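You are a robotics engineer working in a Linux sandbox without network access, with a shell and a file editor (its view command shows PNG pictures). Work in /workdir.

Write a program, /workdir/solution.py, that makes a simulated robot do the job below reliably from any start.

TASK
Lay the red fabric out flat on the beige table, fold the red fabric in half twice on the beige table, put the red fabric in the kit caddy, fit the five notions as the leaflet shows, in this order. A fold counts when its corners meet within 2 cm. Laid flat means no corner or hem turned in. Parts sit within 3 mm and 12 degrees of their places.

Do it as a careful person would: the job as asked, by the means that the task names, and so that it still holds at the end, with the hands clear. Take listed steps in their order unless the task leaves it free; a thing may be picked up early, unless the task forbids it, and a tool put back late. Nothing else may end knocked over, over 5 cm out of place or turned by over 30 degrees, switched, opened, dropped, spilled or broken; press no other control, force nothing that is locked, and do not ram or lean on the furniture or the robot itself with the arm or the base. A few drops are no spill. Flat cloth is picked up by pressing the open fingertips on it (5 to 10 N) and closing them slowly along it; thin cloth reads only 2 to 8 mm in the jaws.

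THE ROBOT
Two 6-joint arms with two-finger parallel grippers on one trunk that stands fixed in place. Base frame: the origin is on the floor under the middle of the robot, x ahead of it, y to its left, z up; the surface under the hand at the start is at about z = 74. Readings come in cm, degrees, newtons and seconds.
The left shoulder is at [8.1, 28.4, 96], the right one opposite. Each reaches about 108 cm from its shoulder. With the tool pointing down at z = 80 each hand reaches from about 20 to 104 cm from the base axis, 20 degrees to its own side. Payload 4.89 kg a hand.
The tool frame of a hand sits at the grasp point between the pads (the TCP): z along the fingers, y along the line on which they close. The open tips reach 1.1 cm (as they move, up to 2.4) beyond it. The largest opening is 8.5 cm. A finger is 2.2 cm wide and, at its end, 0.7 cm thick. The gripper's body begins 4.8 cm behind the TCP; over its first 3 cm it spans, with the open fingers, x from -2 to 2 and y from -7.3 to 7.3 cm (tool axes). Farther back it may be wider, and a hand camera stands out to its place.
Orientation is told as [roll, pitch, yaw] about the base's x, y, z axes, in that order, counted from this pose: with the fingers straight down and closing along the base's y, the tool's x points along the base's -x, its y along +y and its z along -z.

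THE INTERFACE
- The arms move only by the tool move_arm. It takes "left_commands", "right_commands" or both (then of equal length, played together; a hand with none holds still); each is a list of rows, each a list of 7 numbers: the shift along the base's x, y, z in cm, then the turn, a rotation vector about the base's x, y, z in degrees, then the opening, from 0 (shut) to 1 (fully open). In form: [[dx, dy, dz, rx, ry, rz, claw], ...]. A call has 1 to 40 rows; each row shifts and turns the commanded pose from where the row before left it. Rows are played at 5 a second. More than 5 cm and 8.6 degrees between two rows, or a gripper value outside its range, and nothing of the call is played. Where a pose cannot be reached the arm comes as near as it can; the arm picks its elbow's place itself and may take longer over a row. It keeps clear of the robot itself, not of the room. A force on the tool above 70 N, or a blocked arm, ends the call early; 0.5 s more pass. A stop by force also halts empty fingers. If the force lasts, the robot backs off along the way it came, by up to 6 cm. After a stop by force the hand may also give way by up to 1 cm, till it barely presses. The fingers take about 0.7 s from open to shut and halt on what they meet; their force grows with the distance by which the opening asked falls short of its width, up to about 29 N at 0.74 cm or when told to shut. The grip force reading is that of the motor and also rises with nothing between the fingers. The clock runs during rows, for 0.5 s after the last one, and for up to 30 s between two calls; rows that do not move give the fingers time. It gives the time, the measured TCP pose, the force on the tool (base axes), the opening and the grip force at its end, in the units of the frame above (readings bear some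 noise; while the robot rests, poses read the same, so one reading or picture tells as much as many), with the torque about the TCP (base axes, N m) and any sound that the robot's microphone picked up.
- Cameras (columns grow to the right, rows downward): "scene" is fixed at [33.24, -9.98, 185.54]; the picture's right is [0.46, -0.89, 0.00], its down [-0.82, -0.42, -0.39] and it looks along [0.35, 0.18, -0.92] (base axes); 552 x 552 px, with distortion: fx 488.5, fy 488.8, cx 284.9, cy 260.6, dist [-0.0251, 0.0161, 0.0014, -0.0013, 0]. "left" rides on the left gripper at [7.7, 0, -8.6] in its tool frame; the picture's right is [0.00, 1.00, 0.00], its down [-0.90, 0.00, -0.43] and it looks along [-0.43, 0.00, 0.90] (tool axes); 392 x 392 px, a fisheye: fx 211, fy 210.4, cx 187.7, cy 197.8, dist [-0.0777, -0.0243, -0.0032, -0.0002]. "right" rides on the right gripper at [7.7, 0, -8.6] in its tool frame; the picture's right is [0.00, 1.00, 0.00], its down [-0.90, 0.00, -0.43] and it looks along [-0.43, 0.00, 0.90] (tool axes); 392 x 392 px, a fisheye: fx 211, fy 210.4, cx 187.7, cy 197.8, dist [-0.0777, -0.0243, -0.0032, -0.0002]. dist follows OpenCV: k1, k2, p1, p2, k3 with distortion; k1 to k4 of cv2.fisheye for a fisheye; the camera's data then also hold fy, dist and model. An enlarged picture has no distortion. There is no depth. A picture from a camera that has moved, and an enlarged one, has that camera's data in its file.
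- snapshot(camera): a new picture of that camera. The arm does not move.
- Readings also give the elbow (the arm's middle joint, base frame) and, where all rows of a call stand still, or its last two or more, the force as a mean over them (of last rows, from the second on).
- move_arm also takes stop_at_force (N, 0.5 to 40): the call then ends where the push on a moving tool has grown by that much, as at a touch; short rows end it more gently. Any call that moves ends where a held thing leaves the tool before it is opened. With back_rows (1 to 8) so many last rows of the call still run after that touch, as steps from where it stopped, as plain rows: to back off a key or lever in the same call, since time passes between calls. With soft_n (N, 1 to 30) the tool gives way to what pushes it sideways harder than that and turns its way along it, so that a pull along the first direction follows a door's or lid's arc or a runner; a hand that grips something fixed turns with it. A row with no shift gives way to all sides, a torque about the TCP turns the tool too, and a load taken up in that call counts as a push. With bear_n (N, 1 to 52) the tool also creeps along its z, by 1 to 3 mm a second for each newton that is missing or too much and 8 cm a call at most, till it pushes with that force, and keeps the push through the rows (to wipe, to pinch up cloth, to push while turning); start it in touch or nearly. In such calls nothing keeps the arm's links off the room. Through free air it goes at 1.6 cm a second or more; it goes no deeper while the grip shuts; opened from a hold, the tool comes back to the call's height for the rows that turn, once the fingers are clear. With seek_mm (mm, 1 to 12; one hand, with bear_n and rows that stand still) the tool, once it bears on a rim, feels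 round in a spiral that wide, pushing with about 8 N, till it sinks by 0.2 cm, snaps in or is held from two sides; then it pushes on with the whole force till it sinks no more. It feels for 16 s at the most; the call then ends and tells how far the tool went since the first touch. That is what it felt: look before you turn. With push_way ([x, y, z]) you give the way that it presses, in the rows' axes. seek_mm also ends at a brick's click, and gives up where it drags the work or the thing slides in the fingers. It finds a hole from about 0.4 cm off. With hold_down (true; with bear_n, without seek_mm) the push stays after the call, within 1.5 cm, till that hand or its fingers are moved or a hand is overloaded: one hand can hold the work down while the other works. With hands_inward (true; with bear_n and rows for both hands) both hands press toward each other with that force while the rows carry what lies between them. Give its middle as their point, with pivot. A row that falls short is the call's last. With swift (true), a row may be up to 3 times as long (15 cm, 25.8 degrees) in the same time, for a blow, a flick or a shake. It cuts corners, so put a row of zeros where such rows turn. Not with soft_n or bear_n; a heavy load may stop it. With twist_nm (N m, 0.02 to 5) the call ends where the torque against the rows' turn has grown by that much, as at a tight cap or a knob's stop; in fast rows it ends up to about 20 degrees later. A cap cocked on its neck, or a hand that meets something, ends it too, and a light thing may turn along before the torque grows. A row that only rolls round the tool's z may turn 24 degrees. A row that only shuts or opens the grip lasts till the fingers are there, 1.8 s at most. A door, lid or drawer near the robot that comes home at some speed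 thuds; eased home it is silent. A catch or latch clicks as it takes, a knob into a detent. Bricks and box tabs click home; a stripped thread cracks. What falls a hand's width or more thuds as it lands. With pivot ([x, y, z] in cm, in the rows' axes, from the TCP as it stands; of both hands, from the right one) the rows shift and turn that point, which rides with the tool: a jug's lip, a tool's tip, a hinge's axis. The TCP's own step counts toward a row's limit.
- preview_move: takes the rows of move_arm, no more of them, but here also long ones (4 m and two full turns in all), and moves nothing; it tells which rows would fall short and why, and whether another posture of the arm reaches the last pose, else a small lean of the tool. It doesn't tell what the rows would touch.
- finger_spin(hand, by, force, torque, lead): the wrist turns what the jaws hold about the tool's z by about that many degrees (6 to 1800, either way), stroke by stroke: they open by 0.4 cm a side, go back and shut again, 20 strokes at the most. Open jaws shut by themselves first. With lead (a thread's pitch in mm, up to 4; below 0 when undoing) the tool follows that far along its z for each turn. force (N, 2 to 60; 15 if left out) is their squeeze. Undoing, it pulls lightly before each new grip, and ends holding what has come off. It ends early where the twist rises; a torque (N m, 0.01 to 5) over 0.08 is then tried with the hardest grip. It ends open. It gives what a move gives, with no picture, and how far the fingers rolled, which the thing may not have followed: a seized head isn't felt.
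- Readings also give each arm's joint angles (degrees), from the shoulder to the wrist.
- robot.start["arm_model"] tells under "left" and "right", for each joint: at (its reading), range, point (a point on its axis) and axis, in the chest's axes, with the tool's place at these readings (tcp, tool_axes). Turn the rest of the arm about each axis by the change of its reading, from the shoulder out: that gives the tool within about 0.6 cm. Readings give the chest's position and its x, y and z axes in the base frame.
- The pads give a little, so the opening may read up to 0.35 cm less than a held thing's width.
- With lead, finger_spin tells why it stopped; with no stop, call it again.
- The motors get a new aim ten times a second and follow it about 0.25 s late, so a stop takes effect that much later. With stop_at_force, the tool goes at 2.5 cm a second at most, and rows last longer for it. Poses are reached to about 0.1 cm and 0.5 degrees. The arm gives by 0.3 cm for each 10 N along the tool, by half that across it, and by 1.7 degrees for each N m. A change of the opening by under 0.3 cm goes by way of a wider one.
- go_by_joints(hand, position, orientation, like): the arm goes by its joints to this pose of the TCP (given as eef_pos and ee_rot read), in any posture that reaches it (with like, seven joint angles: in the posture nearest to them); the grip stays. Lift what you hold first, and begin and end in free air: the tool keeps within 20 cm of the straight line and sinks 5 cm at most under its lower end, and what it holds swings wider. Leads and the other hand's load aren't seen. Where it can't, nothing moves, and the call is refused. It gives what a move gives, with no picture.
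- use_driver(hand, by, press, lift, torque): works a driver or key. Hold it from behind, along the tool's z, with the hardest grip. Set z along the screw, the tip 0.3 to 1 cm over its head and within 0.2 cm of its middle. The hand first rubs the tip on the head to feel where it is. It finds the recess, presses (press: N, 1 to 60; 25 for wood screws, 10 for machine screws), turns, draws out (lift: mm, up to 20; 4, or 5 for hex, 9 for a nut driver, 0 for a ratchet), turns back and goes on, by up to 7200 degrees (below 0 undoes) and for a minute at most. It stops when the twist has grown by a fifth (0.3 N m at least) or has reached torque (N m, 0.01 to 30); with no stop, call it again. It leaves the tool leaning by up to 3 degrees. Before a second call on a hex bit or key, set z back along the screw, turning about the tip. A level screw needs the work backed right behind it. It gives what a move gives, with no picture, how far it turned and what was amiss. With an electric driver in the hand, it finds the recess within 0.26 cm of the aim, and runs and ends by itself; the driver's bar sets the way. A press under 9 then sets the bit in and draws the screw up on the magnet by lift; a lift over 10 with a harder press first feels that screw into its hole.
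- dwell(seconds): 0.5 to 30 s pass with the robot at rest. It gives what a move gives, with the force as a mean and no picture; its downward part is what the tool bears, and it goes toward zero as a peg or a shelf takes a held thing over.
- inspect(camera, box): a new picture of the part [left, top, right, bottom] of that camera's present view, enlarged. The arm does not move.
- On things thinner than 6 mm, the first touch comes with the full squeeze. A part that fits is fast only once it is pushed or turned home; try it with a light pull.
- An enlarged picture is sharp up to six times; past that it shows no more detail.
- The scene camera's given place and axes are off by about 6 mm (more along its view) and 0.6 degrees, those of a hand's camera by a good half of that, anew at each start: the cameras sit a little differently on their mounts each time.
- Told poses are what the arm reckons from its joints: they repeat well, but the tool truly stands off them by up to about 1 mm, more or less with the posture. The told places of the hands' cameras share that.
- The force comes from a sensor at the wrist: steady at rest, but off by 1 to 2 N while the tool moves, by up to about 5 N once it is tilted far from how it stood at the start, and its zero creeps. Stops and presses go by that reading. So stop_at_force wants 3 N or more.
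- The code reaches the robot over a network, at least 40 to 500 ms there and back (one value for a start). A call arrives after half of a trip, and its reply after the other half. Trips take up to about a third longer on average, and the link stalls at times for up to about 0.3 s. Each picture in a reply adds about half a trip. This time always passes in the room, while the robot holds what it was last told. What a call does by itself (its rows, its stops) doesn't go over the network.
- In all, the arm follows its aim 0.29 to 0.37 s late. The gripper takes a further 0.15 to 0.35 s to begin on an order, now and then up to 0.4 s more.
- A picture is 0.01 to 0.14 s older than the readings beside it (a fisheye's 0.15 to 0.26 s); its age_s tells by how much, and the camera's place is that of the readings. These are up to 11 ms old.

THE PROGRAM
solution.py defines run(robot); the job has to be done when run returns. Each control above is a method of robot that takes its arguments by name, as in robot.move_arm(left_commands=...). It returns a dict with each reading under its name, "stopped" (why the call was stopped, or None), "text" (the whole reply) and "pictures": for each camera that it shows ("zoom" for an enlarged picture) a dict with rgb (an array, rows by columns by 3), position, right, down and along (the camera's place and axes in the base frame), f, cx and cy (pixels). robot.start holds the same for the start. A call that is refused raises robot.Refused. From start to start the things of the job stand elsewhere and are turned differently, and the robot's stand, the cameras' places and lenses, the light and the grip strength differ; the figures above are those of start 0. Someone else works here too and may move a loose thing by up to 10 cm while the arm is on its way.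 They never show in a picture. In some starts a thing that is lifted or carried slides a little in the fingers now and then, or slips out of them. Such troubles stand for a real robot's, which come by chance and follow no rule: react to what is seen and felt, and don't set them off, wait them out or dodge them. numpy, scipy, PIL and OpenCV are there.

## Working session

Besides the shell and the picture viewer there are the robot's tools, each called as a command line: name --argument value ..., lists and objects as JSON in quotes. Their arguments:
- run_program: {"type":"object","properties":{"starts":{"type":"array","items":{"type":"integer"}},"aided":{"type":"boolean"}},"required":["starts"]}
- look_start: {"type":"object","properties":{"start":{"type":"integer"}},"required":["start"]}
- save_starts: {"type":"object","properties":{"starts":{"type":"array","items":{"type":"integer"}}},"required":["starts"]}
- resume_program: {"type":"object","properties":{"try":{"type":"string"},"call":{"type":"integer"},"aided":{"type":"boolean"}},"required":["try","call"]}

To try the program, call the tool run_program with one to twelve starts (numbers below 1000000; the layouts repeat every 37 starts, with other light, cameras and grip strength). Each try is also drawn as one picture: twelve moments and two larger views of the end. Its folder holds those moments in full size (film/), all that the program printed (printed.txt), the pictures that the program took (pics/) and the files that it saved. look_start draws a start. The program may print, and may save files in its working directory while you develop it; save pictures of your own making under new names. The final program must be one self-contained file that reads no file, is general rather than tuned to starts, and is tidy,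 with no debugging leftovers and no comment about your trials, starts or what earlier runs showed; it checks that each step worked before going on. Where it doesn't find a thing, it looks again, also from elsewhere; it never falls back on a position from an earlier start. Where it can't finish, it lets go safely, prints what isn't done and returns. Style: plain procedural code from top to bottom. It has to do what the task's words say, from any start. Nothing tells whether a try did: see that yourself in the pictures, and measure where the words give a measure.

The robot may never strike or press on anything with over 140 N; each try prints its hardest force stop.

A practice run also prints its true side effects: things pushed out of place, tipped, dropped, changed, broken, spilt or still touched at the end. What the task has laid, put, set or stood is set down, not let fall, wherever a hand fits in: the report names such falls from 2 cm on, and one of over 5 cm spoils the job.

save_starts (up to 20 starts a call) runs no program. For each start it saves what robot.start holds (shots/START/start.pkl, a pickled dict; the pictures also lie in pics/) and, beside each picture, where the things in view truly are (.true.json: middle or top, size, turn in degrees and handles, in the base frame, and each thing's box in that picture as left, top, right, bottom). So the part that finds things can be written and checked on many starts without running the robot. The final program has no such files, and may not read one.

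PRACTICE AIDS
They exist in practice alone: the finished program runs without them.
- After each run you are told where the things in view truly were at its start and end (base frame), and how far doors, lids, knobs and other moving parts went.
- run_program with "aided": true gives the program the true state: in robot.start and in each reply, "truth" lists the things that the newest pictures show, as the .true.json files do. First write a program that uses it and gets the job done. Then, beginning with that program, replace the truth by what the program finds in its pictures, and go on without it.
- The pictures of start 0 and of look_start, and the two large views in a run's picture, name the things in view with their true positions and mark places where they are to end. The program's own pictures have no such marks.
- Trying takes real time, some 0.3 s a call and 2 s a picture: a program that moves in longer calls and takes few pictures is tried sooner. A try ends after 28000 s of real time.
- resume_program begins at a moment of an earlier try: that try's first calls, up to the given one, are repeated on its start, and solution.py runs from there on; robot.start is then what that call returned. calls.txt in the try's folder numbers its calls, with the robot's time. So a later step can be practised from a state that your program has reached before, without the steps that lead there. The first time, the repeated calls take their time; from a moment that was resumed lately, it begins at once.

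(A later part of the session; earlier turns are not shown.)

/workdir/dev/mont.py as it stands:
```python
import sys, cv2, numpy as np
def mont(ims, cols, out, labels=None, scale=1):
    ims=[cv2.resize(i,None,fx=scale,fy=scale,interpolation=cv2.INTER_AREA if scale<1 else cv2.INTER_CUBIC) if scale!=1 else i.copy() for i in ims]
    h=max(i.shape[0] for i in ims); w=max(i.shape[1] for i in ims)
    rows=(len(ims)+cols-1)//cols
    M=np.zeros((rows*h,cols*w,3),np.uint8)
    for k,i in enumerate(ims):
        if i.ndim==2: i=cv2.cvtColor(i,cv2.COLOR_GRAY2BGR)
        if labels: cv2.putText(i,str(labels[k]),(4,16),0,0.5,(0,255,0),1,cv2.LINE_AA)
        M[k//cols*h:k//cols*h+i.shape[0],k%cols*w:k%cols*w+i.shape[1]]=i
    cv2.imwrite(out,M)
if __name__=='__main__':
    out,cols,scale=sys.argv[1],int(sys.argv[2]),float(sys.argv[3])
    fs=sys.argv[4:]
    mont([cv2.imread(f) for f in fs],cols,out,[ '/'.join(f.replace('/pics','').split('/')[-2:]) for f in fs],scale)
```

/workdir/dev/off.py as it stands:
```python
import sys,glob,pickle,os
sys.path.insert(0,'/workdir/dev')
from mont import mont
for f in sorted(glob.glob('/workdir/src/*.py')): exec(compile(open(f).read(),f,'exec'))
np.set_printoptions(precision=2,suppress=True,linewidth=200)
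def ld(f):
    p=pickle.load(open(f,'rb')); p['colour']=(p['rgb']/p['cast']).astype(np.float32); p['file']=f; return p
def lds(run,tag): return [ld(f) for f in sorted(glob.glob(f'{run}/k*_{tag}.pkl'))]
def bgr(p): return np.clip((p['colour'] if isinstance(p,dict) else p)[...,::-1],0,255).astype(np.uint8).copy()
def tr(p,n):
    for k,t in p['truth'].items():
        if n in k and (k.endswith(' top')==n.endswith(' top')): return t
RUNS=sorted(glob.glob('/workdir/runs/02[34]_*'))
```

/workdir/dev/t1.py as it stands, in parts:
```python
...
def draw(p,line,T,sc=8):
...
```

```bash
cd /workdir && cat src/c_notions.py
```

```text
# ---------------------------------------------------------------- finding the notions

def hidden_by_others(picture, name):
    """The pixels that show the caddy, or the tape measure, whose yellow is much like brass."""
    box = [above((x, y), z) for x in (-4.1, 25.1) for y in (-13.8, 13.8) for z in (0.3, STRIP_TOP)]
    rim = [above((x, y), TRAY_RIM) for x in (4, 25.1) for y in (-13.8, 13.8)]
    shapes = [placed(KNOWN["caddy"], box + rim)]
    if "tape measure" in KNOWN["places"]:
        middle = KNOWN["places"]["tape measure"]
        shapes.append([above(middle + 2.9 * heading(angle), z) for angle in range(0, 360, 30) for z in (0, 2.4)])
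    hidden = np.zeros(picture["rgb"].shape[:2], np.uint8)
    for shape in shapes if name == "thimble" else ():
        cv2.fillConvexPoly(hidden, cv2.convexHull(project(picture, shape).clip(-9999, 9999).astype(np.int32)), 1)
    return hidden


def tint_map(picture, name, points, tint):
    shown = tinted(sample(picture, picture["colour"], points), tint)
    return shown & (sample(picture, hidden_by_others(picture, name), points) < 0.5)


def survey_notions(shift=0):
    """Rough places of the loose notions: where most views agree on each one's tint."""
    caddy = KNOWN["caddy"][:2]
    pictures = []
    for offset in ((-2, -25), (10, -18), (-2, -6), (-2, 8), (12, 20), (-2, 28)):
        hover("left", above(caddy + offset + (shift, 0), 18), rpy())
        pictures.append(snapshot("left"))
    for name, notion in NOTIONS.items():
        if name in KNOWN["fitted"]:
            continue
        votes, tint = 0, TOMATO if name == "pincushion" else notion["tint"]
        for height in (notion["mark"], notion["mark"] / 2 + 0.5):
            points = grid((KNOWN["table"][0], caddy[1] - 60), caddy + (26, 50), height, 0.2)
            votes += sum(tint_map(picture, name, points, tint) & in_view(picture, points) for picture in pictures)
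        votes = ndimage.gaussian_filter(votes.astype(float), 2 * notion["radius"] + 1)
        if votes.max() > 0.8:
            KNOWN["places"][name] = points.reshape(-1, 3)[votes.argmax(), :2]


def tinted_outline(picture, name, near):
    """Outline, on the plane of its mark, of the patch that has the notion's tint and size; or None."""
    points = grid(near - 14, near + 14, NOTIONS[name]["mark"], 0.05)
    shown = tint_map(picture, name, points, NOTIONS[name]["tint"]) & (points[..., 0] > KNOWN["table"][0] - 2)
    shown = cv2.morphologyEx(shown.astype(np.uint8), cv2.MORPH_OPEN, np.ones((3, 3)))
    shown = cv2.morphologyEx(shown, cv2.MORPH_CLOSE, np.ones((9, 9)))
    contours, _ = cv2.findContours(shown, cv2.RETR_EXTERNAL, cv2.CHAIN_APPROX_SIMPLE)
    hulls = [(points[0, 0, :2] + 0.05 * cv2.convexHull(contour)[:, 0, ::-1]).astype(np.float32)
             for contour in contours]
    least, most = NOTIONS[name]["area"]
    hulls = [hull for hull in hulls if least < cv2.contourArea(hull) < most]
    return min(hulls, key=lambda hull: length(middle_of(hull) - near), default=None)


def middle_of(polygon):
    moments = cv2.moments(polygon)
    return np.array([moments["m10"], moments["m01"]]) / moments["m00"]


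def cap_direction(name, middle, views):
    """If a pen-shaped notion lies on its side, the angle from its foot to its white end; else None."""
    notion = NOTIONS[name]
    moments = [cv2.moments(hull) for _, hull in views]
    first, second = (angle_of((each["mu20"] - each["mu02"], 2 * each["mu11"])) / 2 for each in moments)
    if "barrel" not in notion or abs(wrap(first - second, 180)) > 25:
        return None

    def whiteness(angle):
        beyond = [[middle + [*(along * heading(angle) + across * heading(angle + 90)), 0]
                   for along in notion["barrel"] / 2 + np.linspace(0.6, 1.6, 11)]
                  for across in (-notion["radius"] - 0.4, 0, notion["radius"] + 0.4)]
        return sum(np.median(sample(picture, picture["rgb"][..., 2], beyond), 1) @ (-1, 2, -1) for picture, _ in views)

    axis = (first + wrap(second, 180, first)) / 2
    return max((axis, axis + 180), key=whiteness)


def ground_level(picture, place, radius):
    """How high the ground around a place is: that of the dark mat, of the table or in between."""
    ring = np.array([[above(place + radius * heading(angle), MAT_TOP) for angle in range(0, 360, 10)]])
    colour = sample(picture, picture["colour"], ring)[0]
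    ground = colour[colour.min(1) > 0.72 * colour.max(1)]
    return MAT_TOP * (np.mean((ground[:, 2] > 1.06 * ground[:, 0]) & (ground.max(1) < 120)) if len(ground) else 0.5)


def sight_notion(name):
    """Look at a notion from two sides. Gives the middle of its tinted part and the ground's height, or None."""
    near, views, rays = KNOWN["places"][name], [], []
    for side in (-6, 6):
        hover("left", above(near + (0, side), 11), rpy())
        picture = close_up("left", above(near, 2.5), (4, 4, 3))
        hull = tinted_outline(picture, name, near)
        if hull is None or length(middle_of(hull) - near) > 2:
            hull = tinted_outline(snapshot("left"), name, near)
            if hull is None:
                del KNOWN["places"][name]
            else:
                KNOWN["places"][name] = middle_of(hull)
            return None
        way = above(middle_of(hull), NOTIONS[name]["mark"]) - picture["position"]
        views.append((picture, hull))
        rays.append((np.eye(3) - np.outer(way, way) / (way @ way), picture["position"]))
    middle = np.linalg.solve(sum(across for across, _ in rays), sum(across @ eye for across, eye in rays))
    KNOWN["places"][name], KNOWN["lying"][name] = middle[:2], cap_direction(name, middle, views)
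    foot = middle[2] - TABLE - NOTIONS[name]["mark" if KNOWN["lying"][name] is None else "radius"]
    return middle, foot if foot > 1 else ground_level(picture, middle[:2], NOTIONS[name]["radius"] + 0.5)


def find_notion(name):
    for attempt in range(6):
        if name not in KNOWN["places"]:
            survey_notions(shift=2 * attempt)
        sighting = name in KNOWN["places"] and sight_notion(name)
        if sighting:
            return sighting
    raise RuntimeError(f"the {name} wasn't found")


# ---------------------------------------------------------------- handling the notions

def obstacles(name):
    """Rows of x, y, radius and height for all that stands near the notions, but for this one."""
    found = [[*seat_of("thimble"), 0.8, TRAY_RIM]] + [[*place, 3.5, 3.5] for place in KNOWN["heap"]]
    for x in np.arange(-3, 24.1, 1.5):
        for y in np.linspace(1 - HALF_WIDTH, HALF_WIDTH - 1, 18):
            found.append([*placed(KNOWN["caddy"], [x, y, 0])[:2], 1.1, STRIP_TOP if x < 4 else TRAY_RIM])
    for neighbour in set(KNOWN["places"]) - {name}:
        place, notion, cap = KNOWN["places"][neighbour], NOTIONS[neighbour], KNOWN["lying"].get(neighbour)
        foot = SEAT_FLOOR if neighbour in KNOWN["fitted"] else MAT_TOP
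        if cap is None:
            found.append([*place, notion["radius"], foot + notion["height"]])
        else:
            found += [[*place + along * heading(cap), notion["radius"], foot + 2 * notion["radius"]]
                      for along in range(-2, 5)]
    return np.array(found)


def seat_of(name):
    return placed(KNOWN["caddy"], [0, NOTIONS[name]["seat"], 0])[:2]


def hand_room(things, place, turned, gap):
    """Least distance from the things to the fingers, the gripper's body and its camera at that pose."""
    shape = [(x, y, z) for x in (-5, -7.5, -10) for y in (-2.5, 0, 2.5) for z in (6.5, 11)]
    for back in np.arange(0, 14, 0.5):
        wide = np.interp(back, (3.4, 3.5, 10, 10.5), (1.15, 2, 2, 4))
        spread = min(gap / 2 + 0.8 + 0.17 * back + 0.7 * max(back - 3.2, 0), 7.3)
        shape += [(x, y, back - tip_reach(gap)) for x in (-wide, 0, wide) for y in np.linspace(-spread, spread, 9)]
    points = place + turned.apply(shape)
    beside = np.linalg.norm(points[:, None, :2] - things[:, :2], axis=2) - things[:, 2]
    return np.maximum(beside, points[:, 2:] - TABLE - things[:, 3]).min()


def holds(name):
    return -0.8 < opening("left") - 2 * NOTIONS[name]["radius"] < 0.25


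def let_go(gap):
    move({"left": [(None, None, gap)]}, rest=2)
    move({"left": [position("left") + 3 * UP]}, step=0.8)
    move({"left": [above(position("left"), 12)]})


def grip_notion(name, place, turned, gap):
    """Come down over a notion and close on it. Tells whether the jaws hold something of its width."""
    move({"left": [(above(place, 12), turned, gap), place + 2.5 * UP]}, rest=1)
    if move({"left": [place + 0.3 * UP]}, step=0.5, stop_at_force=5):
        move({"left": [above(place, 12)]})
        return False
    move_exactly("left", place, turned)
    move({"left": [(None, None, gap - 0.6), (None, None, gap - 1.2), (None, None, 0)]}, rest=2)
    if holds(name):
        return True
    let_go(gap)
    return False


def plan_grip(name, middle, ground):
    """The grip with most room: that room, the pose, and the TCP's height over the foot once upright."""
    notion, things, cap = NOTIONS[name], obstacles(name), KNOWN["lying"][name]
    gap, reach = 2 * notion["radius"] + 1.2, tip_reach(2 * notion["radius"])
    if cap is None:
        hang = notion["grip"] + reach
        grips = [((above(middle, ground + hang), rpy(yaw=yaw), gap), hang)
                 for yaw in sorted(range(-45, 135, 15), key=lambda yaw: abs(yaw - 90))]
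    else:
        grips = []
        for tilt, flip in ((45, 0), (30, 0), (20, 180)):
            turned, axis = lean(cap, -tilt, cap + flip), ground + 0.85 + 0.5 * np.sin(np.radians(tilt))
            place = above(middle[:2] + 1.3 * heading(cap), axis) + (reach - 0.4) * turned.apply(UP)
            if reachable({"left": [(above(place, 12), turned), place]}):
                grips.append(((place, turned, gap), notion["barrel"] / 2 + 1.3 + (reach - 0.4) * np.sin(np.radians(tilt))))
    if not grips:
        raise RuntimeError(f"the {name} lies out of reach")
    return max(((hand_room(things, *pose), pose, hang) for pose, hang in grips), key=lambda grip: min(grip[0], 0.8))


def carry(name, hang, goal, height, turned):
    """Carry the held notion till its foot is that high over goal, keeping it as low as the way allows."""
    things, start = obstacles(name), position("left")[:2]
    margin = things[:, 2] + NOTIONS[name]["radius"] + 1 + 0.35 * things[:, 3]

    def route(via):
        stops = np.vstack([np.linspace(first, last, int(length(last - first) / 1.5) + 2)
                           for first, last in ((start, via), (via, goal))])
        close = np.linalg.norm(stops[:, None] - things[:, :2], axis=2) < margin
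        return np.column_stack([stops, np.max(close * things[:, 3], axis=1) + 0.8])

    vias = [(start + goal) / 2 + (x, y) for x in range(-12, 13, 4) for y in range(-12, 13, 6)]
    best = min((route(via) for via in vias if KNOWN["table"][0] + 3 < via[0] < KNOWN["caddy"][0] + 9),
               key=lambda stops: np.sum(1 + np.maximum(stops[:, 2] - 3, 0) ** 2))
    way = [(above(stop, stop[2] + hang), turned) for stop in best]
    move({"left": [way[0][0], *way, above(goal, height + hang)]}, step=2, rest=1)
    return holds(name)


def free_spots(name):
    """Level places for a notion that are out of the fabric's way and clear of all else, the nearest first."""
    things, front, middle = obstacles(name), KNOWN["table"][0], KNOWN["mat"]
    spots = [np.array([front + x, middle + y]) for x in (5, 7, 9) for y in range(-10, 12, 2)]
    spots += [np.array([front + x, middle + y]) for x in range(6, 30, 4) for y in range(20, 42, 4)]
    wanted = NOTIONS[name]["radius"] + np.where(things[:, 2] == 1.1, 1.8, 3.5)
    roomy = [spot for spot in spots if np.all(np.linalg.norm(things[:, :2] - spot, axis=1) - things[:, 2] > wanted)]
    return sorted(roomy, key=lambda spot: length(spot - position("left")[:2]))


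def set_down(name, hang):
    """Lower the held notion till it stands, and let go of it."""
    if holds(name):
        move({"left": [above(position("left"), hang - 1)]}, step=0.15, stop_at_force=3)
    KNOWN["places"][name], KNOWN["lying"][name] = position("left")[:2], None
    let_go(2 * NOTIONS[name]["radius"] + 1.2)


def set_aside(name, hang):
    carry(name, hang, free_spots(name)[0], 0.8, rpy(yaw=90))
    set_down(name, hang)


def stand_up(name, hang):
    """Turn the held notion, which lay on its side, upright and stand it on a free spot."""
    things, cap = obstacles(name), KNOWN["lying"][name]
    move({"left": [above(position("left"), 12)]}, step=2)
    for spot, toward in [(spot, toward) for spot in free_spots(name) for toward in (-20, -50, 10, -90)]:
        turned = lean(toward, 90, toward - cap) * orientation("left")
        ways = {"left": [(above(spot, 9 + hang), turned), above(spot, 1.2 + hang)]}
        if hand_room(things, above(spot, hang), turned, 4) > 1.5 and reachable(ways):
            move(ways, step=2.5, rest=1)
            set_down(name, hang)
            return
    raise RuntimeError(f"there is no room to stand the {name} up")


def take_notion(name, make_room=True):
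    """Find a notion and pick it up, upright. Gives the TCP's height over its foot."""
    for attempt in range(8):
        middle, ground = find_notion(name)
        room, pose, hang = plan_grip(name, middle, ground)
        near = sorted((length(place - middle[:2]) - NOTIONS[neighbour]["radius"], neighbour)
                      for neighbour, place in KNOWN["places"].items() if neighbour not in (name, *KNOWN["fitted"]))
        if make_room and attempt < 3 and room < 0.1 and near and near[0][0] < 7:
            set_aside(near[0][1], take_notion(near[0][1], make_room=False))
        elif grip_notion(name, *pose):
            if KNOWN["lying"][name] is None:
                return hang
            stand_up(name, hang)
    raise RuntimeError(f"the {name} couldn't be picked up")


def insert(name, hang):
    """Put the held notion into its seat and push it home. Tells whether it went all the way."""
    entry, floor = (TRAY_RIM, STRIP_TOP) if name == "thimble" else (STRIP_TOP, SEAT_FLOOR)
    turned = rpy(yaw=KNOWN["caddy"][2] + 90)

    def proud():
        return position("left")[2] - TABLE - hang - floor

    if not carry(name, hang, seat_of(name), entry + 0.8, turned):
        return False
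    move_exactly("left", above(seat_of(name), entry + 0.8 + hang), turned)
    move({"left": [above(position("left"), floor - 1 + hang)]}, step=0.15, stop_at_force=8)
    if holds(name) and proud() > 0.4:
        KNOWN["readings"] = KNOWN["robot"].move_arm(left_commands=[[0] * 7] * 5, bear_n=9, seek_mm=4)
    return holds(name) and abs(proud()) < 0.55


def fit_notion(name):
    """Fit a notion into its seat. It counts if it went home and the caddy then stands where it stood."""
    for _ in range(5):
        hang = take_notion(name)
        if insert(name, hang):
            KNOWN["places"][name] = position("left")[:2]
            KNOWN["fitted"].append(name)
            let_go(2 * NOTIONS[name]["radius"] + 0.6)
            find_caddy()
            if length(KNOWN["places"][name] - seat_of(name)) < 0.8:
                return
            KNOWN["fitted"].remove(name)
        else:
            (set_aside if holds(name) else set_down)(name, hang)
            find_caddy()
    raise RuntimeError(f"the {name} wouldn't go into its seat")


def clear_table():
    """Set aside the notions that stand where the fabric is to be spread."""
    survey_notions()
    for name in NOTIONS:
        if name not in KNOWN["places"]:
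            find_notion(name)
    for _ in range(10):
        name = min(KNOWN["places"], key=lambda name: KNOWN["places"][name][1] - NOTIONS[name]["radius"])
        if KNOWN["places"][name][1] - NOTIONS[name]["radius"] > KNOWN["mat"] - 16:
            return
        set_aside(name, take_notion(name))
```

```bash
cd /workdir && cat dev/shim.py dev/e_full.py dev/b.sh dev/ed.py dev/s.py dev/fo.py; ls dev runs; nproc
```

```text
# ---- development shim
import time, pickle, builtins
DBG={'truth':{}, 't0':time.time(),'n':0,'pics':[]}
def log(*a):
    with open('log.txt','a') as f: builtins.print(*[np.round(x,2).tolist() if isinstance(x,(np.ndarray,float)) else x for x in a],file=f)
class Spy:
    def __init__(s,r): s.r=r; s.start=r.start; s.Refused=r.Refused; s.note(r.start)
    def note(s,r):
        for t in r.get('truth') or []: DBG['truth'][t['name']+('' if 'centre' in t else ' top')]=t
    def __getattr__(s,n):
        def call(**k):
            r=getattr(s.r,n)(**k); s.note(r); DBG['n']+=1
            if n=='move_arm':
                ex=[l[:150] for l in r['text'].split('\n') if not l.startswith(('left_','right_','chest','time_s','left joints','right joints'))]
                log('  #%d t=%.0f'%(DBG['n'],r['time_s']),*['%s%d %s %s F%s o%.2f'%(h[0],len(k[h+'_commands']),r[h+'_eef_pos'],r[h+'_ee_rot'],r[h+'_contact_force'],r[h+'_opening']) for h in HANDS if h+'_commands' in k],*ex)
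            if n=='preview_move' and 'fall short' in r['text']: log('  preview',r['text'][:170].replace('\n',' | '))
            for p in (r.get('pictures') or {}).values():
                p['truth']=dict(DBG['truth']); p['call']=DBG['n']; p['hand']=k.get('camera')
            return r
        return call
def true(n):
    for k,t in DBG['truth'].items():
        if n in k and (k.endswith(' top')==n.endswith(' top')): return t
def keep(tag,pic,**more):
    q={k:v for k,v in pic.items() if k!='colour'}; q.update(more,tag=tag,cast=KNOWN['cast'].get(pic.get('hand')),known={k:KNOWN.get(k) for k in('table','caddy')})
    pickle.dump(q,open('k%03d_%s.pkl'%(pic.get('call',0),tag),'wb')); return pic
def cloth_truth(tag='',hand=None):
    if hand:
        if not DBG['truth']: return
        KNOWN['robot'].snapshot(camera=hand); C=np.array(true('red fabric')['own_corners']); d=np.linalg.norm(C-position(hand)+[0,0,2.4],axis=1); log(tag,'corner',d.argmin(),d.min()); return
    t=true('red fabric')
    if t:
        C=np.array(t['own_corners']); log('TRUE',tag,t['own_corners'],' '.join('%d%d:%.1f'%(i,j,np.linalg.norm(C[i]-C[j])) for i,j in((3,0),(2,1),(3,2),(0,1),(3,1),(0,2))),t['lies_open'],t['top_z'])
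        return C

_run=run
def run(robot):
    import traceback
    try:
        spy=Spy(robot)
        if len(spy.start.get('pictures') or {})<3: spy.start=dict(spy.start,pictures={h:spy.snapshot(camera=h)['pictures'][h] for h in HANDS})
        begin(spy); experiment(KNOWN['robot'])
    except Exception: log(traceback.format_exc()); builtins.print('EXC')
    log('real',time.time()-DBG['t0'],'sim',KNOWN['readings']['time_s'])
_fo=fabric_outline
def fabric_outline(picture,*a,**k):
    line=_fo(picture,*a,**k); keep('fab',picture,line=line); cloth_truth('look#%d area %.0f'%(DBG['n'],area_of(line) if line is not None else 0)); return line
def brief(x):
    if isinstance(x,np.ndarray): return np.round(x,2).tolist() if x.size<7 else '..'
    if isinstance(x,(float,np.floating)): return round(float(x),2)
    if isinstance(x,(tuple,list)): return [brief(v) for v in x] if len(x)<5 else '..'
    if isinstance(x,dict): return {k:brief(v) for k,v in x.items()} if len(x)<4 else '..'
    if isinstance(x,Rotation): return np.round(x.as_euler('xyz',degrees=True)).tolist()
    if isinstance(x,np.bool_): return bool(x)
    return x
def traced(name,after=None):
    f=globals()[name]
    def g(*a,**k):
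        r=f(*a,**k); more=''
        try: more=brief(after(r,*a)) if after else ''
        except Exception as e: more='-'
        log('>',name,'#%d t%.0f'%(DBG['n'],KNOWN['readings']['time_s']),*[brief(x) for x in a],'->',brief(r),more); return r
    globals()[name]=g
def _size(r,line,*a):
    t=box_of(line,90)[1]; return [np.ptp(line@np.transpose([heading(t),heading(t+90)]),axis=0),box_of(line,90)[1:],area_of(line)]
def _tn(r,name,*a): t=true(name); return [r[0]-t['centre'],t['tilt']]
for n in 'pinch hang_between_hands reach_long_hem scoop set_aside stand_up fit_notion lies_in_tray'.split(): traced(n)
traced('has_size',_size); traced('spread_fabric',lambda r:box_of(r,0)); traced('sight_notion',lambda r,n:[*_tn(r,n),KNOWN['lying'][n]])
traced('plan_grip'); traced('insert',lambda r,n,h:[position('left')[2]-TABLE-h,opening('left')])
traced('find_caddy',lambda r,*a:KNOWN['caddy']-[*true('kit caddy')['centre'][:2],0])
def state():
    log('STATE',repr({k:({a:np.round(b,3).tolist() for a,b in KNOWN[k].items()} if isinstance(KNOWN[k],dict) else np.round(KNOWN[k],3).tolist()) for k in('table','caddy','mat','mount','places','cast')}))
traced('get_ready',lambda r:state())
def restore(start):
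    for k,v in STATES[start].items(): KNOWN[k]={a:np.array(b) for a,b in v.items()} if isinstance(v,dict) else np.array(v)
    for h in HANDS:
        if opening(h)<1.2: KNOWN['gap'][h]=0
def guarded(f,*a):
    import traceback
    try: return f(*a)
    except Exception:
        log(traceback.format_exc()); builtins.print('EXC'); withdraw()
def experiment(robot):
    get_ready()
    line=guarded(fold_fabric)
    if line is not None: guarded(stow_packet,line)
    for n in NOTIONS: guarded(fit_notion,n)
    withdraw()
cd /workdir; python3 - <<'E'
import glob
S={}
for f in sorted(glob.glob('runs/*/log.txt')):
    for l in open(f):
        if l.startswith('STATE'): S[f.split('/')[1]]=eval(l[6:])
open('dev/states.py','w').write('STATES='+repr(S)+'\n')
E
cat src/*.py dev/shim.py dev/states.py dev/e.py > solution.py; python3 -m py_compile solution.py
def sub(f,*prs):
    f='/workdir/'+f; s=open(f).read()
    for a,b in prs:
        assert a in s,(f,a); s=s.replace(a,b)
    open(f,'w').write(s)
def fn(f,name,new):
    import re
    f='/workdir/'+f; s=open(f).read()
    a=s.index('def %s('%name); m=re.search(r'\n\n\n',s[a:]); b=a+m.start() if m else len(s.rstrip('\n'))
    s=s[:a]+new.strip('\n')+s[b:] if new.strip() else s[:a-3]+s[b:]
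    open(f,'w').write(s)
import sys,glob,re,os
n=sys.argv[1] if len(sys.argv)>1 else sorted(os.listdir('/workdir/runs'))[-1][:3]
for r in sorted(glob.glob(f'/workdir/runs/{n}*')):
    out=[];last=''
    L=open(r+'/log.txt').read().split('\n')
    for i,l in enumerate(L):
        w=l.split()
        if l.startswith('TRUE'): last=re.sub(r'.*\]\] ','',l); continue
        if re.match(r'\w*(Error|Refused)',l): out.append('\n  !! '+l[:90]+' @'+','.join([x.split()[-1] for x in L[max(i-30,0):i] if x.startswith('  File') and x.split()[-1] not in('g','guarded')][-4:])+'\n  ')
        if l.startswith('real'): out.append(l)
        if not l.startswith('>'): continue
        res=l.split('-> ')[1]
        if w[1]=='pinch': out.append(w[4][0]+('+' if 'True' in res else '-'))
        elif w[1]=='hang_between_hands': out.append('H%.0f'%float(res))
        elif w[1]=='scoop': out.append('scoop'+w[2]+('+' if 'True' in res else '-'))
        elif w[1]=='get_ready': out.append('ready'+w[2])
        elif w[1]=='spread_fabric': out.append('FLAT %s %s [%s]\n  '%(w[2],w[3],' '.join(last.split()[:2]+last.split()[-2:])))
        elif w[1]=='has_size': out.append('size%s %s %s [%s]\n  '%(w[2],res.split()[0],re.search(r'\[\[(.*?)\]',res).group(1),' '.join(x for x in last.split() if ':' not in x or float(x[3:])<15)))
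        elif w[1]=='lies_in_tray': out.append('tray%s %s [%s]\n  '%(w[2],res.strip(),last))
        elif w[1] in('set_aside','stand_up'): out.append(w[1][-5:]+':'+w[4])
        elif w[1]=='sight_notion' and res.startswith('None'): out.append('?'+w[4][:3])
        elif w[1]=='insert': out.append('%s%s%s'%(w[4],'+' if 'True' in res else ' FAILED',res.split('[')[1].split(',')[0]))
    print('==',r.split('/')[-1],' '.join(out))
import sys,re,glob,numpy as np
for r in sys.argv[1:]:
    L=open(r+'/log.txt').read().split('\n'); on=False; print('==',r); T=np.zeros(3)
    for l in L:
        if l.startswith('STATE'): T=np.array([*eval(l[6:])['table'],74])
        if l.startswith('TRUE look'):
            C=np.array(eval(re.search(r'\[\[.*\]\]',l).group(0)))-T; last=l.split()[1][4:]+' '+' | '.join('%.1f %.1f %.1f'%tuple(c) for c in C)
            if on: print(last)
        if l.startswith('> spread_fabric'): on=True; print(last,l.split('..')[-1])
        if l.startswith('> pinch'): on=False
dev:
b.sh
e.py
e_full.py
ed.py
fab.py
fo.py
kin.py
l.sh
last.sh
lay.py
ld.py
lib0.py
mont.py
off.py
r.sh
s.py
shim.py
states.py
t1.py
t2.py
t3.py
t4.py
z.py

runs:
002_start0
003_start0
004_start0
005_start0
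006_start0
007_start0
008_start0
009_start0
009_start1
009_start11
009_start9
010_start0
010_start1
010_start11
010_start12
010_start2
010_start9
011_start1
012_start1
013_start1
014_start1
015_start1
016_start1
017_start1
018_start1
019_start1
020_start1
021_start1
022_start0
022_start11
022_start12
022_start13
022_start16
022_start17
022_start19
022_start3
022_start5
022_start7
023_start16
024_start11
024_start12
024_start13
024_start17
024_start19
024_start3
024_start5
025_start12
025_start16
026_start12
026_start16
027_start1
027_start12
027_start16
027_start17
028_start1
028_start12
028_start16
028_start17
029_start1
030_start1
031_start1
032_start1
033_start11
033_start13
033_start19
033_start3
033_start5
033_start7
034_start0
034_start13
034_start16
034_start19
034_start3
034_start5
034_start7
034_start9
035_start1
2
```

```bash
cd /workdir && python3 dev/s.py 034; cat dev/lay.py dev/fab.py; ls runs/034_start0 | head -30; ls runs/034_start0/film
```

```text
== 034_start0 aside:chalk aside:thimble ready#100 r+ l+ H40 r+ H42 H42 l+ H49 r- r+ H40 H40 l+ H49 r+ H36 H37 r+ l+ H49 r+ H39 H39 l+ H49 r+ H38 H38 l+ H49 r+ H40 H40 l+ r+ H49 l+ H42 H42 r+ l+ H49 r+ H40 H40 FLAT #550 t1393 [30:29.7 21:29.6 0.97 75.3]
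   scoop#576+ size#583 True 46.57, 15.52 [30:1.1 21:0.3 0.51 75.4]
   scoop#596+ size#604 True 23.61, 15.86 [30:1.9 21:0.4 32:1.1 01:1.9 31:1.2 02:1.6 0.26 76.2]
   scoop#627+ tray#635 True [30:1.4 21:0.4 32:0.2 01:1.8 31:0.5 02:1.5 0.25 77.4]
   ?tap tape+1.15 pincushion FAILED4.02 ?pin pincushion FAILED1.82 aside:pincushion ?pin pincushion+1.07 chalk+1.1 glue+1.03 thimble+2.08 real 4766.87 sim 2021.9
== 034_start13 aside:tape ready#84 r- r+ l+ H49 r+ H49 l- l+ H30 l+ r+ H49 l+ H42 H42 r+ l+ H44 r+ H42 H42 r+ l+ H49 r+ H42 H42 l+ H49 r- r+ H38 H38 l+ H49 r+ H40 H40 l+ r+ H44 l+ H49 r+ H42 H42 FLAT #557 t1320 [30:29.6 21:28.8 0.99 75.5]
   scoop#584+ size#591 True 46.8, 15.53 [30:0.9 21:2.6 0.5 75.5]
   scoop#604+ size#612 True 23.8, 15.74 [30:1.5 21:2.6 32:2.7 01:3.4 31:3.3 02:1.6 0.26 76.8]
   scoop#635+ tray#643 True [30:1.2 21:2.7 32:2.5 01:2.9 31:2.9 02:1.6 0.27 77.1]
   tape+1.08 pincushion+1.04 chalk FAILED2.97 ?cha nd_up:chalk chalk+1.1 glue+0.96 thimble+2.27 real 4641.2 sim 1861.7
== 034_start16 aside:chalk aside:tape ready#96 r- r+ l- l+ H49 r+ H42 H42 l+ r+ H40 
  !! RuntimeError: a pose is out of reach @open_out,reach_long_hem,trail,move
   tape+1.11 pincushion+1.13 chalk+1.13 glue+1.14 thimble+2.16 real 1815.26 sim 767.9
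== 034_start19 aside:tape ready#83 r+ l+ H49 r+ H42 H40 l+ H49 r+ H40 H41 l+ H49 r+ H39 H39 
  !! RuntimeError: the fabric wasn't found @fold_fabric,spread_fabric,smooth_fabric,look_at_fabric
   tape+1.12 pincushion+1.04 chalk+1.14 glue+1.25 thimble+2.08 real 1803.93 sim 656.2
== 034_start3 aside:chalk ready#81 r+ l- l+ H49 r+ H40 H40 l+ H49 r+ H40 H40 l+ H49 r+ H40 H40 r+ l+ H42 FLAT #326 t678 [30:29.6 21:29.4 0.97 75.5]
   scoop#358+ size#365 True 46.49, 15.42 [30:0.7 21:0.1 0.51 75.3]
   scoop#378+ size#386 True 23.54, 15.66 [30:1.9 21:0.1 32:1.3 01:2.1 31:1.4 02:1.9 0.26 76.0]
   scoop#409+ tray#417 True [30:1.9 21:12.4 32:1.7 01:13.4 31:14.0 02:2.1 0.26 79.4]
   tape+1.11 pincushion+1.06 chalk+1.14 aside:thimble nd_up:glue glue+1.13 thimble+2.42 real 2637.59 sim 1142.5
== 034_start5 aside:pincushion nd_up:glue aside:glue ready#120 r+ l+ H49 r+ H38 H38 FLAT #210 t354 [30:29.4 21:29.4 0.98 75.2]
   scoop#226+ size#233 True 46.71, 15.44 [30:0.8 21:1.9 0.5 75.6]
   scoop#246+ size#254 False 24.53, 15.86 [30:2.0 21:1.7 32:2.2 01:2.7 31:1.4 02:2.4 0.27 76.3]
   size#254 False 24.53, 15.86 [30:2.0 21:1.7 32:2.2 01:2.7 31:1.4 02:2.4 0.27 76.3]
   size#254 False 24.53, 15.86 [30:2.0 21:1.7 32:2.2 01:2.7 31:1.4 02:2.4 0.27 76.3]
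   r+ r+ l+ H49 r+ H38 H38 l+ H49 r+ H42 H40 l+ H49 r+ H42 H42 l+ r+ H47 l+ H49 r+ H42 H42 l+ H49 r+ H37 H37 
  !! RuntimeError: the fabric wasn't found @fold_fabric,spread_fabric,smooth_fabric,look_at_fabric
   tape+1.13 pincushion+1.73 chalk+1.03 glue+1.15 thimble+2.3 real 4061.19 sim 1410.4
== 034_start7 aside:tape ready#83 r+ l+ H47 r+ H36 H36 l+ H49 r- r+ H40 H40 FLAT #220 t443 [30:29.2 21:29.2 0.97 75.3]
   scoop#237+ size#244 True 46.67, 15.58 [30:0.5 21:0.5 0.51 75.2]
   scoop#257+ size#265 True 23.78, 15.92 [30:0.9 21:0.1 32:1.9 01:1.3 31:1.9 02:1.4 0.26 75.9]
   scoop#288+ tray#296 False [30:1.1 21:0.9 32:9.5 01:8.9 31:9.5 02:8.9 0.32 78.9]
   
  !! RuntimeError: the fabric doesn't lie in the tray @stow_packet
   tape+1.2 
  !! RuntimeError: the caddy wasn't found @fit_notion,find_caddy
   pincushion+1.12 
  !! RuntimeError: the caddy wasn't found @fit_notion,find_caddy
   chalk+1.18 
  !! RuntimeError: the caddy wasn't found @fit_notion,find_caddy
   nd_up:glue glue+1.17 
  !! RuntimeError: the caddy wasn't found @fit_notion,find_caddy
   thimble FAILED2.93 aside:thimble thimble+2.27 ?thi 
  !! RuntimeError: the thimble wasn't found @fit_notion,take_notion,find_notion
   real 2571.65 sim 1078.5
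== 034_start9 aside:glue aside:chalk ready#97 r+ l+ H49 r+ H42 H41 FLAT #186 t336 [30:29.6 21:29.6 0.99 74.8]
   scoop#219+ size#226 False 47.2, 15.5 [30:1.0 21:1.1 0.52 75.3]
   size#226 False 47.2, 15.5 [30:1.0 21:1.1 0.52 75.3]
   size#226 False 47.2, 15.5 [30:1.0 21:1.1 0.52 75.3]
   r+ l+ H49 r- r+ H40 H40 FLAT #324 t618 [30:29.0 21:29.7 0.97 75.3]
   scoop#357+ size#364 False 47.29, 15.84 [30:1.0 21:0.7 0.51 75.3]
   size#364 False 47.29, 15.84 [30:1.0 21:0.7 0.51 75.3]
   size#364 False 47.29, 15.84 [30:1.0 21:0.7 0.51 75.3]
   r+ l+ H47 r+ H42 H42 l+ H49 r+ H40 H40 l+ H49 r+ H37 H38 r+ l+ H49 r+ H38 H38 FLAT #601 t1237 [30:29.5 21:29.0 0.97 75.7]
   scoop#634+ size#641 False 47.08, 15.8 [30:1.6 21:2.9 0.51 75.8]
   size#641 False 47.08, 15.8 [30:1.6 21:2.9 0.51 75.8]
   size#641 False 47.08, 15.8 [30:1.6 21:2.9 0.51 75.8]
   r+ l+ H49 r+ H40 H41 l+ H49 r+ H39 H39 l+ H49 r+ l+ H49 r+ H49 l+ H35 H35 r+ H49 l+ H40 H40 FLAT #917 t1957 [30:29.3 21:28.1 0.99 75.1]
   size#928 False 46.59, 30.56 [0.98 74.8]
   size#928 False 46.59, 30.56 [0.98 74.8]
   size#928 False 46.59, 30.56 [0.98 74.8]
   FLAT #962 t2050 [30:29.5 21:28.1 0.98 75.0]
   scoop#995+ size#1002 False 47.83, 15.85 [30:1.4 21:2.1 0.51 75.6]
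   size#1002 False 47.83, 15.85 [30:1.4 21:2.1 0.51 75.6]
   size#1002 False 47.83, 15.85 [30:1.4 21:2.1 0.51 75.6]
   
  !! RuntimeError: the folds wouldn't come out even @fold_fabric
   tape+1.1 pincushion+1.09 chalk+1.09 glue+1.09 ?thi thimble+2.12 real 5517.74 sim 2323.1
from t1 import *
import re
ims=[];lab=[]
for r in sys.argv[1:]:
    L=open(r+'/log.txt').read().split('\n'); want=set(); on=False; h=0
    for l in L:
        if l.startswith('> hang_between'): on=float(l.split('-> ')[1])<43
        if l.startswith(('> pinch','> spread_fabric')): on=False
        if on and l.startswith('TRUE look#'):
            n=int(re.search(r'#(\d+)',l).group(1))
            if float(l.split()[-1])<85: want.add(n)
    for p in lds(r,'fab'):
        if p['call'] in want:
            T=np.array(p['known']['table']); ims.append(draw(p,p['line'],T,3)[:140]); lab.append(r.split('start')[-1]+' #%d'%p['call'])
print(len(ims)); mont(ims,8,'v/a.png',lab)
from t1 import *
# usage: fab.py cols scale skip runglob...
cols,sc,skip=int(sys.argv[1]),float(sys.argv[2]),int(sys.argv[3])
ims=[];lab=[]
for r in sys.argv[4:]:
    for p in lds(r,'fab')[skip:]:
        T=np.array(p['known']['table']); ims.append(draw(p,p['line'],T,sc)); lab.append(r.split('start')[-1]+' #%d'%p['call'])
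mont(ims,cols,'v/a.png',lab)
calls.txt
film
film.png
k047_fab.pkl
k104_fab.pkl
k116_fab.pkl
k132_fab.pkl
k153_fab.pkl
k161_fab.pkl
k176_fab.pkl
k184_fab.pkl
k207_fab.pkl
k215_fab.pkl
k230_fab.pkl
k251_fab.pkl
k263_fab.pkl
k278_fab.pkl
k301_fab.pkl
k309_fab.pkl
k324_fab.pkl
k347_fab.pkl
k355_fab.pkl
k370_fab.pkl
k393_fab.pkl
k399_fab.pkl
k412_fab.pkl
k427_fab.pkl
k448_fab.pkl
k454_fab.pkl
k464_fab.pkl
00_0s.png
01_56s.png
02_109s.png
03_183s.png
04_292s.png
05_460s.png
06_714s.png
07_880s.png
08_1085s.png
09_1338s.png
10_1646s.png
11_2022s.png
```

```bash
cd /workdir && cat dev/t1.py | head -40; PYTHONPATH=dev python3 dev/lay.py runs/034_start*
```

```text
from off import *
ims=[];lab=[]
def draw(p,line,T,sc=8):
    pts=grid(T-8,T+(48,66),0.3,1/sc); im=bgr(sample(p,p['colour'],pts))
    px=lambda q:tuple(int(v) for v in ((np.array(q[:2])-(T-8))*sc)[::-1])
    if line is not None:
        cv2.polylines(im,[np.array([px(q) for q in line])],True,(0,255,255),1)
        for t in tips_of(line):
            cv2.line(im,px(t['place']),px(t['place']+2*heading(t['inward'])),(255,0,0),2); cv2.putText(im,'%d'%t['angle'],px(t['place']-3*heading(t['inward'])+(0.5,-1.5)),0,0.4,(255,0,0),1)
        KNOWN['table']=T; e=long_hem(line,1)
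        if e: cv2.line(im,px(e['left']['place']),px(e['right']['place']),(255,255,255),1)
    t=tr(p,'red fabric')
    if t:
      for i,c in enumerate(t['own_corners']):
        cv2.circle(im,px(c),3,(0,255,0),1); cv2.putText(im,str(i),px(np.array(c[:2])+(1.5,0.7)),0,0.45,(0,255,0),1)
    return im
if __name__=='__main__':
  for r in RUNS:
    p=lds(r,'heap')[0]; T=np.array(tr(p,'kit caddy')['centre'][:2])-(27.6,74.85)
    line=fabric_outline(p,T-8,T+(48,66),0.3); print(r,area_of(line),cv2.contourArea(line.astype(np.float32),True),outermost_tip(line,'right'),tr(p,'red fabric')['own_corners'][3])
    ims.append(draw(p,line,T,6)); lab.append(r.split('_')[-1])
  mont(ims,4,'v/a.png',lab)Traceback (most recent call last):
  File "/workdir/dev/lay.py", line 1, in <module>
    from t1 import *
  File "/workdir/dev/t1.py", line 1, in <module>
    from off import *
  File "/workdir/dev/off.py", line 3, in <module>
    from mont import mont
  File "/workdir/dev/mont.py", line 1, in <module>
    import sys, cv2, numpy as np
ModuleNotFoundError: No module named 'cv2'
```

View /workdir/v/a.png

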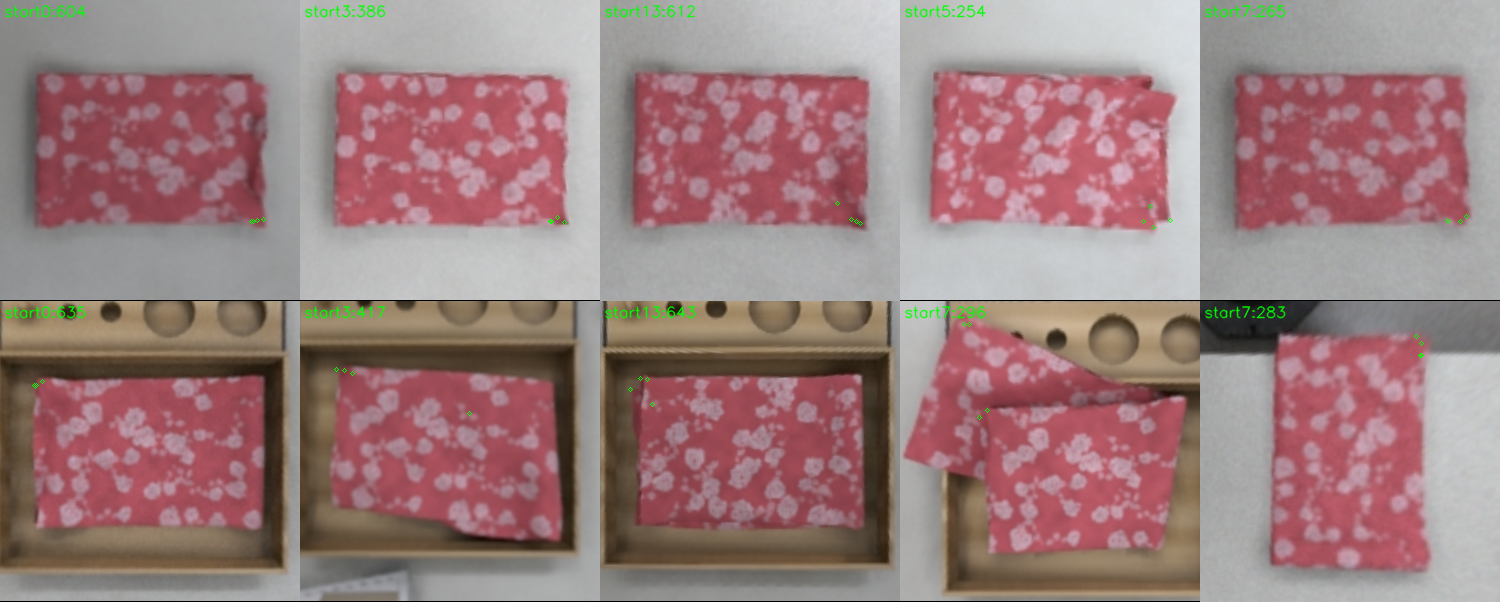

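```bash
cd /workdir && python3 dev/lay.py runs/034_start*
```

```text
89
```

View /workdir/v/a.png

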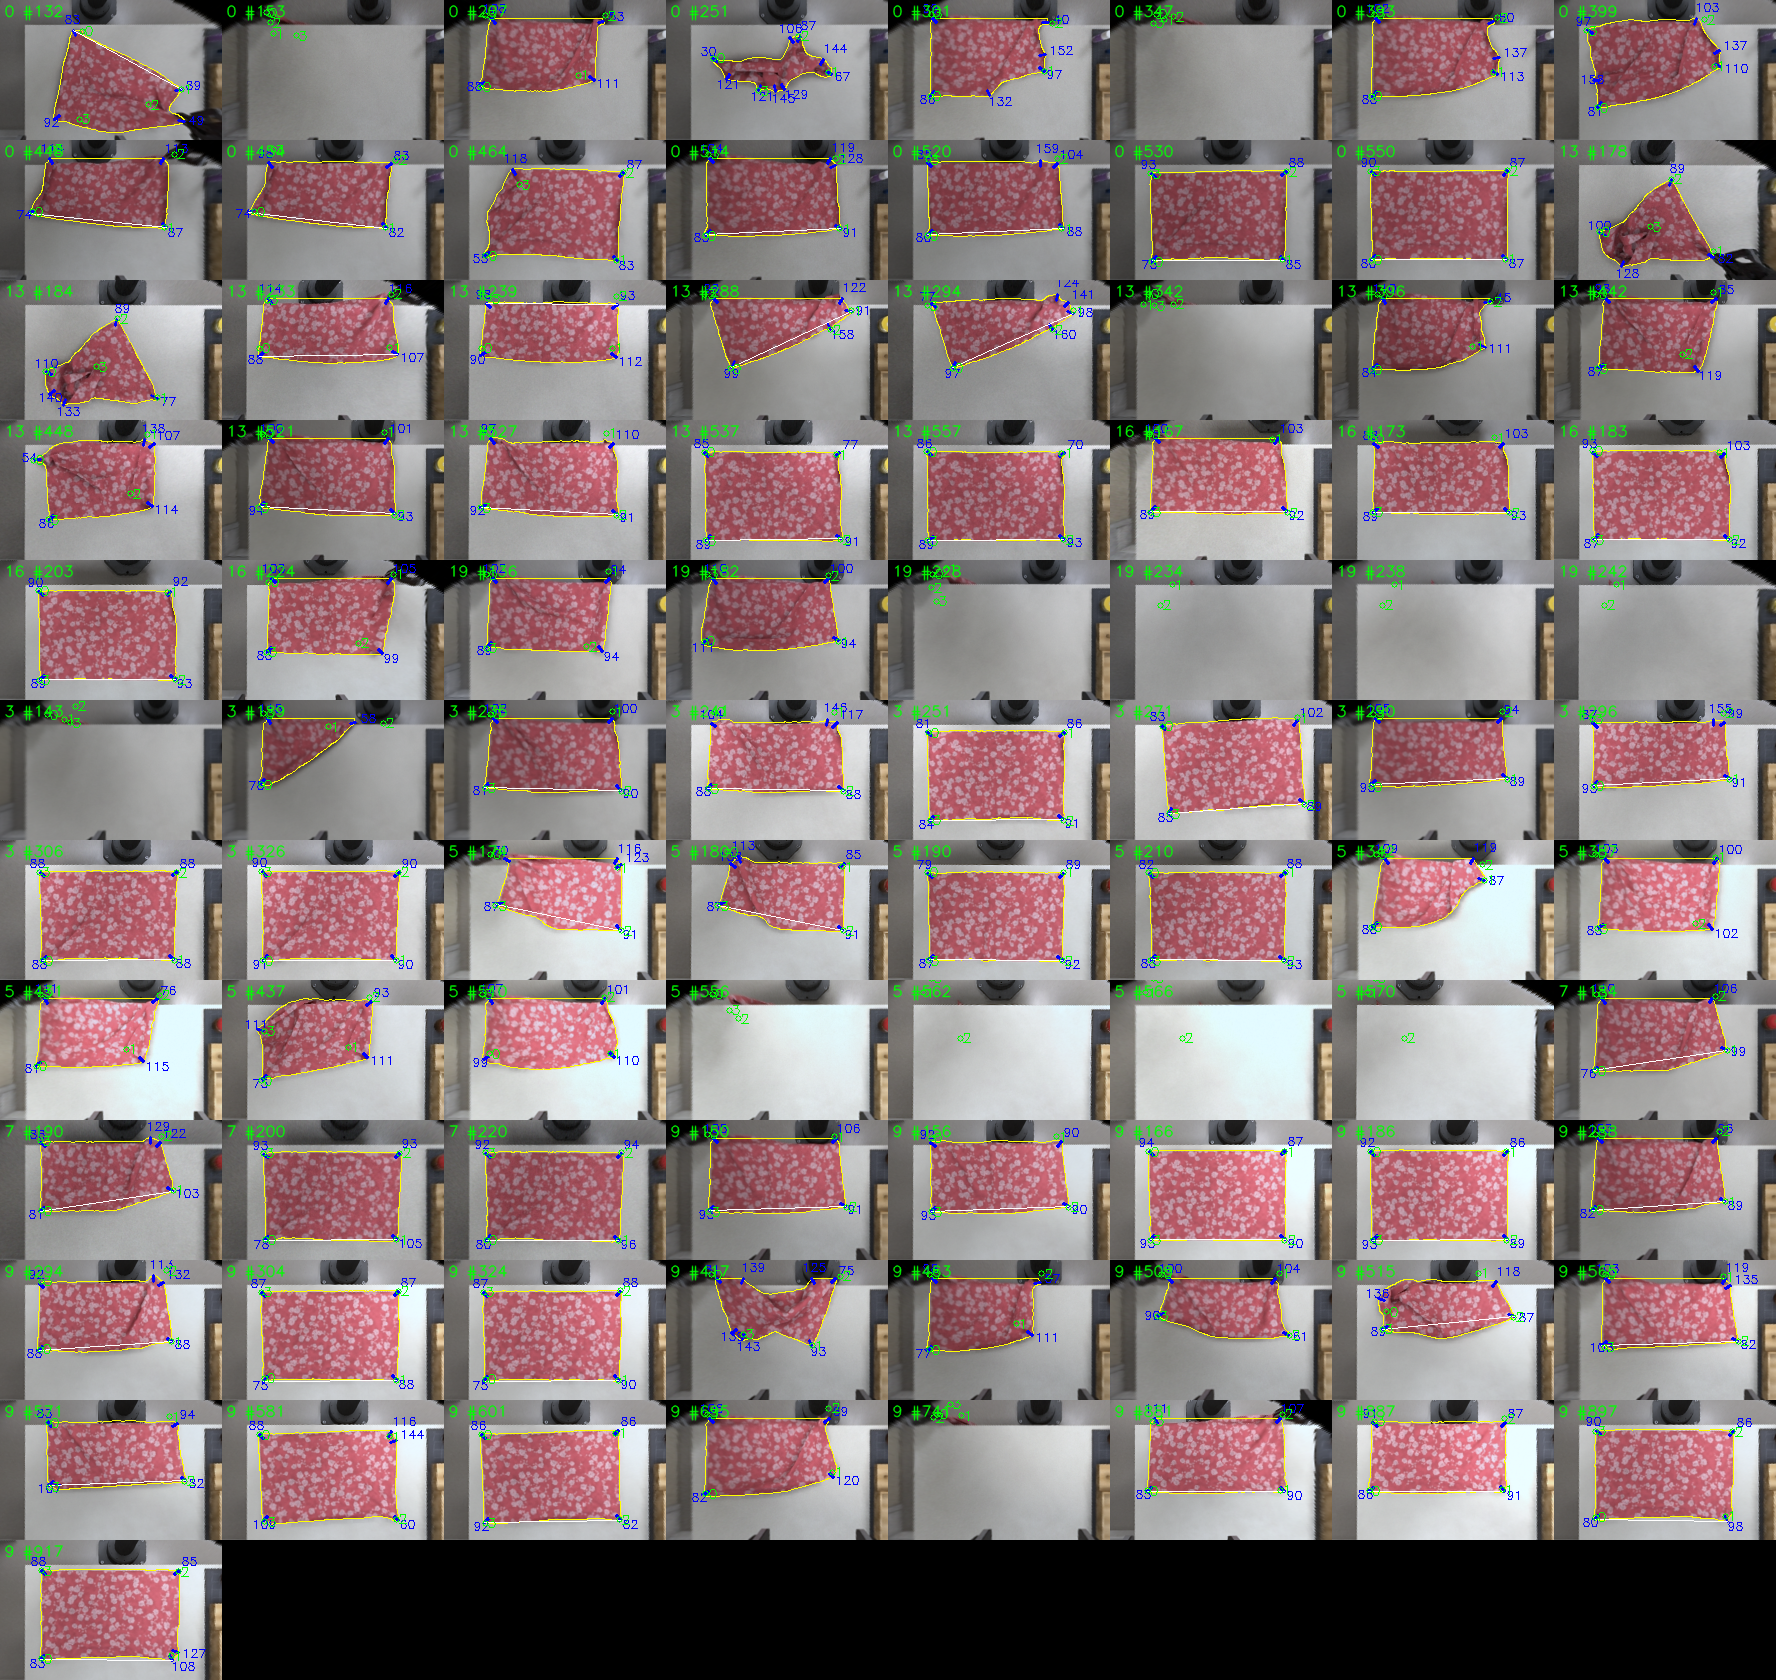

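```bash
cd /workdir && cat dev/off.py && cat > dev/heap.py <<'E'
from t1 import *
ims=[];lab=[]
for r in sys.argv[1:]:
    p=lds(r,'fab')[1]
    T=np.array(p['known']['table']); im=draw(p,p['line'],T,9); c=((p['line'].mean(0)-(T-8))*9).astype(int)
    im=cv2.copyMakeBorder(im,200,200,200,200,0)[c[0]+20:c[0]+380,c[1]:c[1]+400]
    ims.append(im); lab.append(r.split('start')[-1]+' #%d'%p['call'])
mont(ims,4,'v/a.png',lab)
E
python3 dev/heap.py runs/034_start*
```

```text
import sys,glob,pickle,os
sys.path.insert(0,'/workdir/dev')
from mont import mont
for f in sorted(glob.glob('/workdir/src/*.py')): exec(compile(open(f).read(),f,'exec'))
np.set_printoptions(precision=2,suppress=True,linewidth=200)
def ld(f):
    p=pickle.load(open(f,'rb')); p['colour']=(p['rgb']/p['cast']).astype(np.float32); p['file']=f; return p
def lds(run,tag): return [ld(f) for f in sorted(glob.glob(f'{run}/k*_{tag}.pkl'))]
def bgr(p): return np.clip((p['colour'] if isinstance(p,dict) else p)[...,::-1],0,255).astype(np.uint8).copy()
def tr(p,n):
    for k,t in p['truth'].items():
        if n in k and (k.endswith(' top')==n.endswith(' top')): return t
RUNS=sorted(glob.glob('/workdir/runs/02[34]_*'))
```

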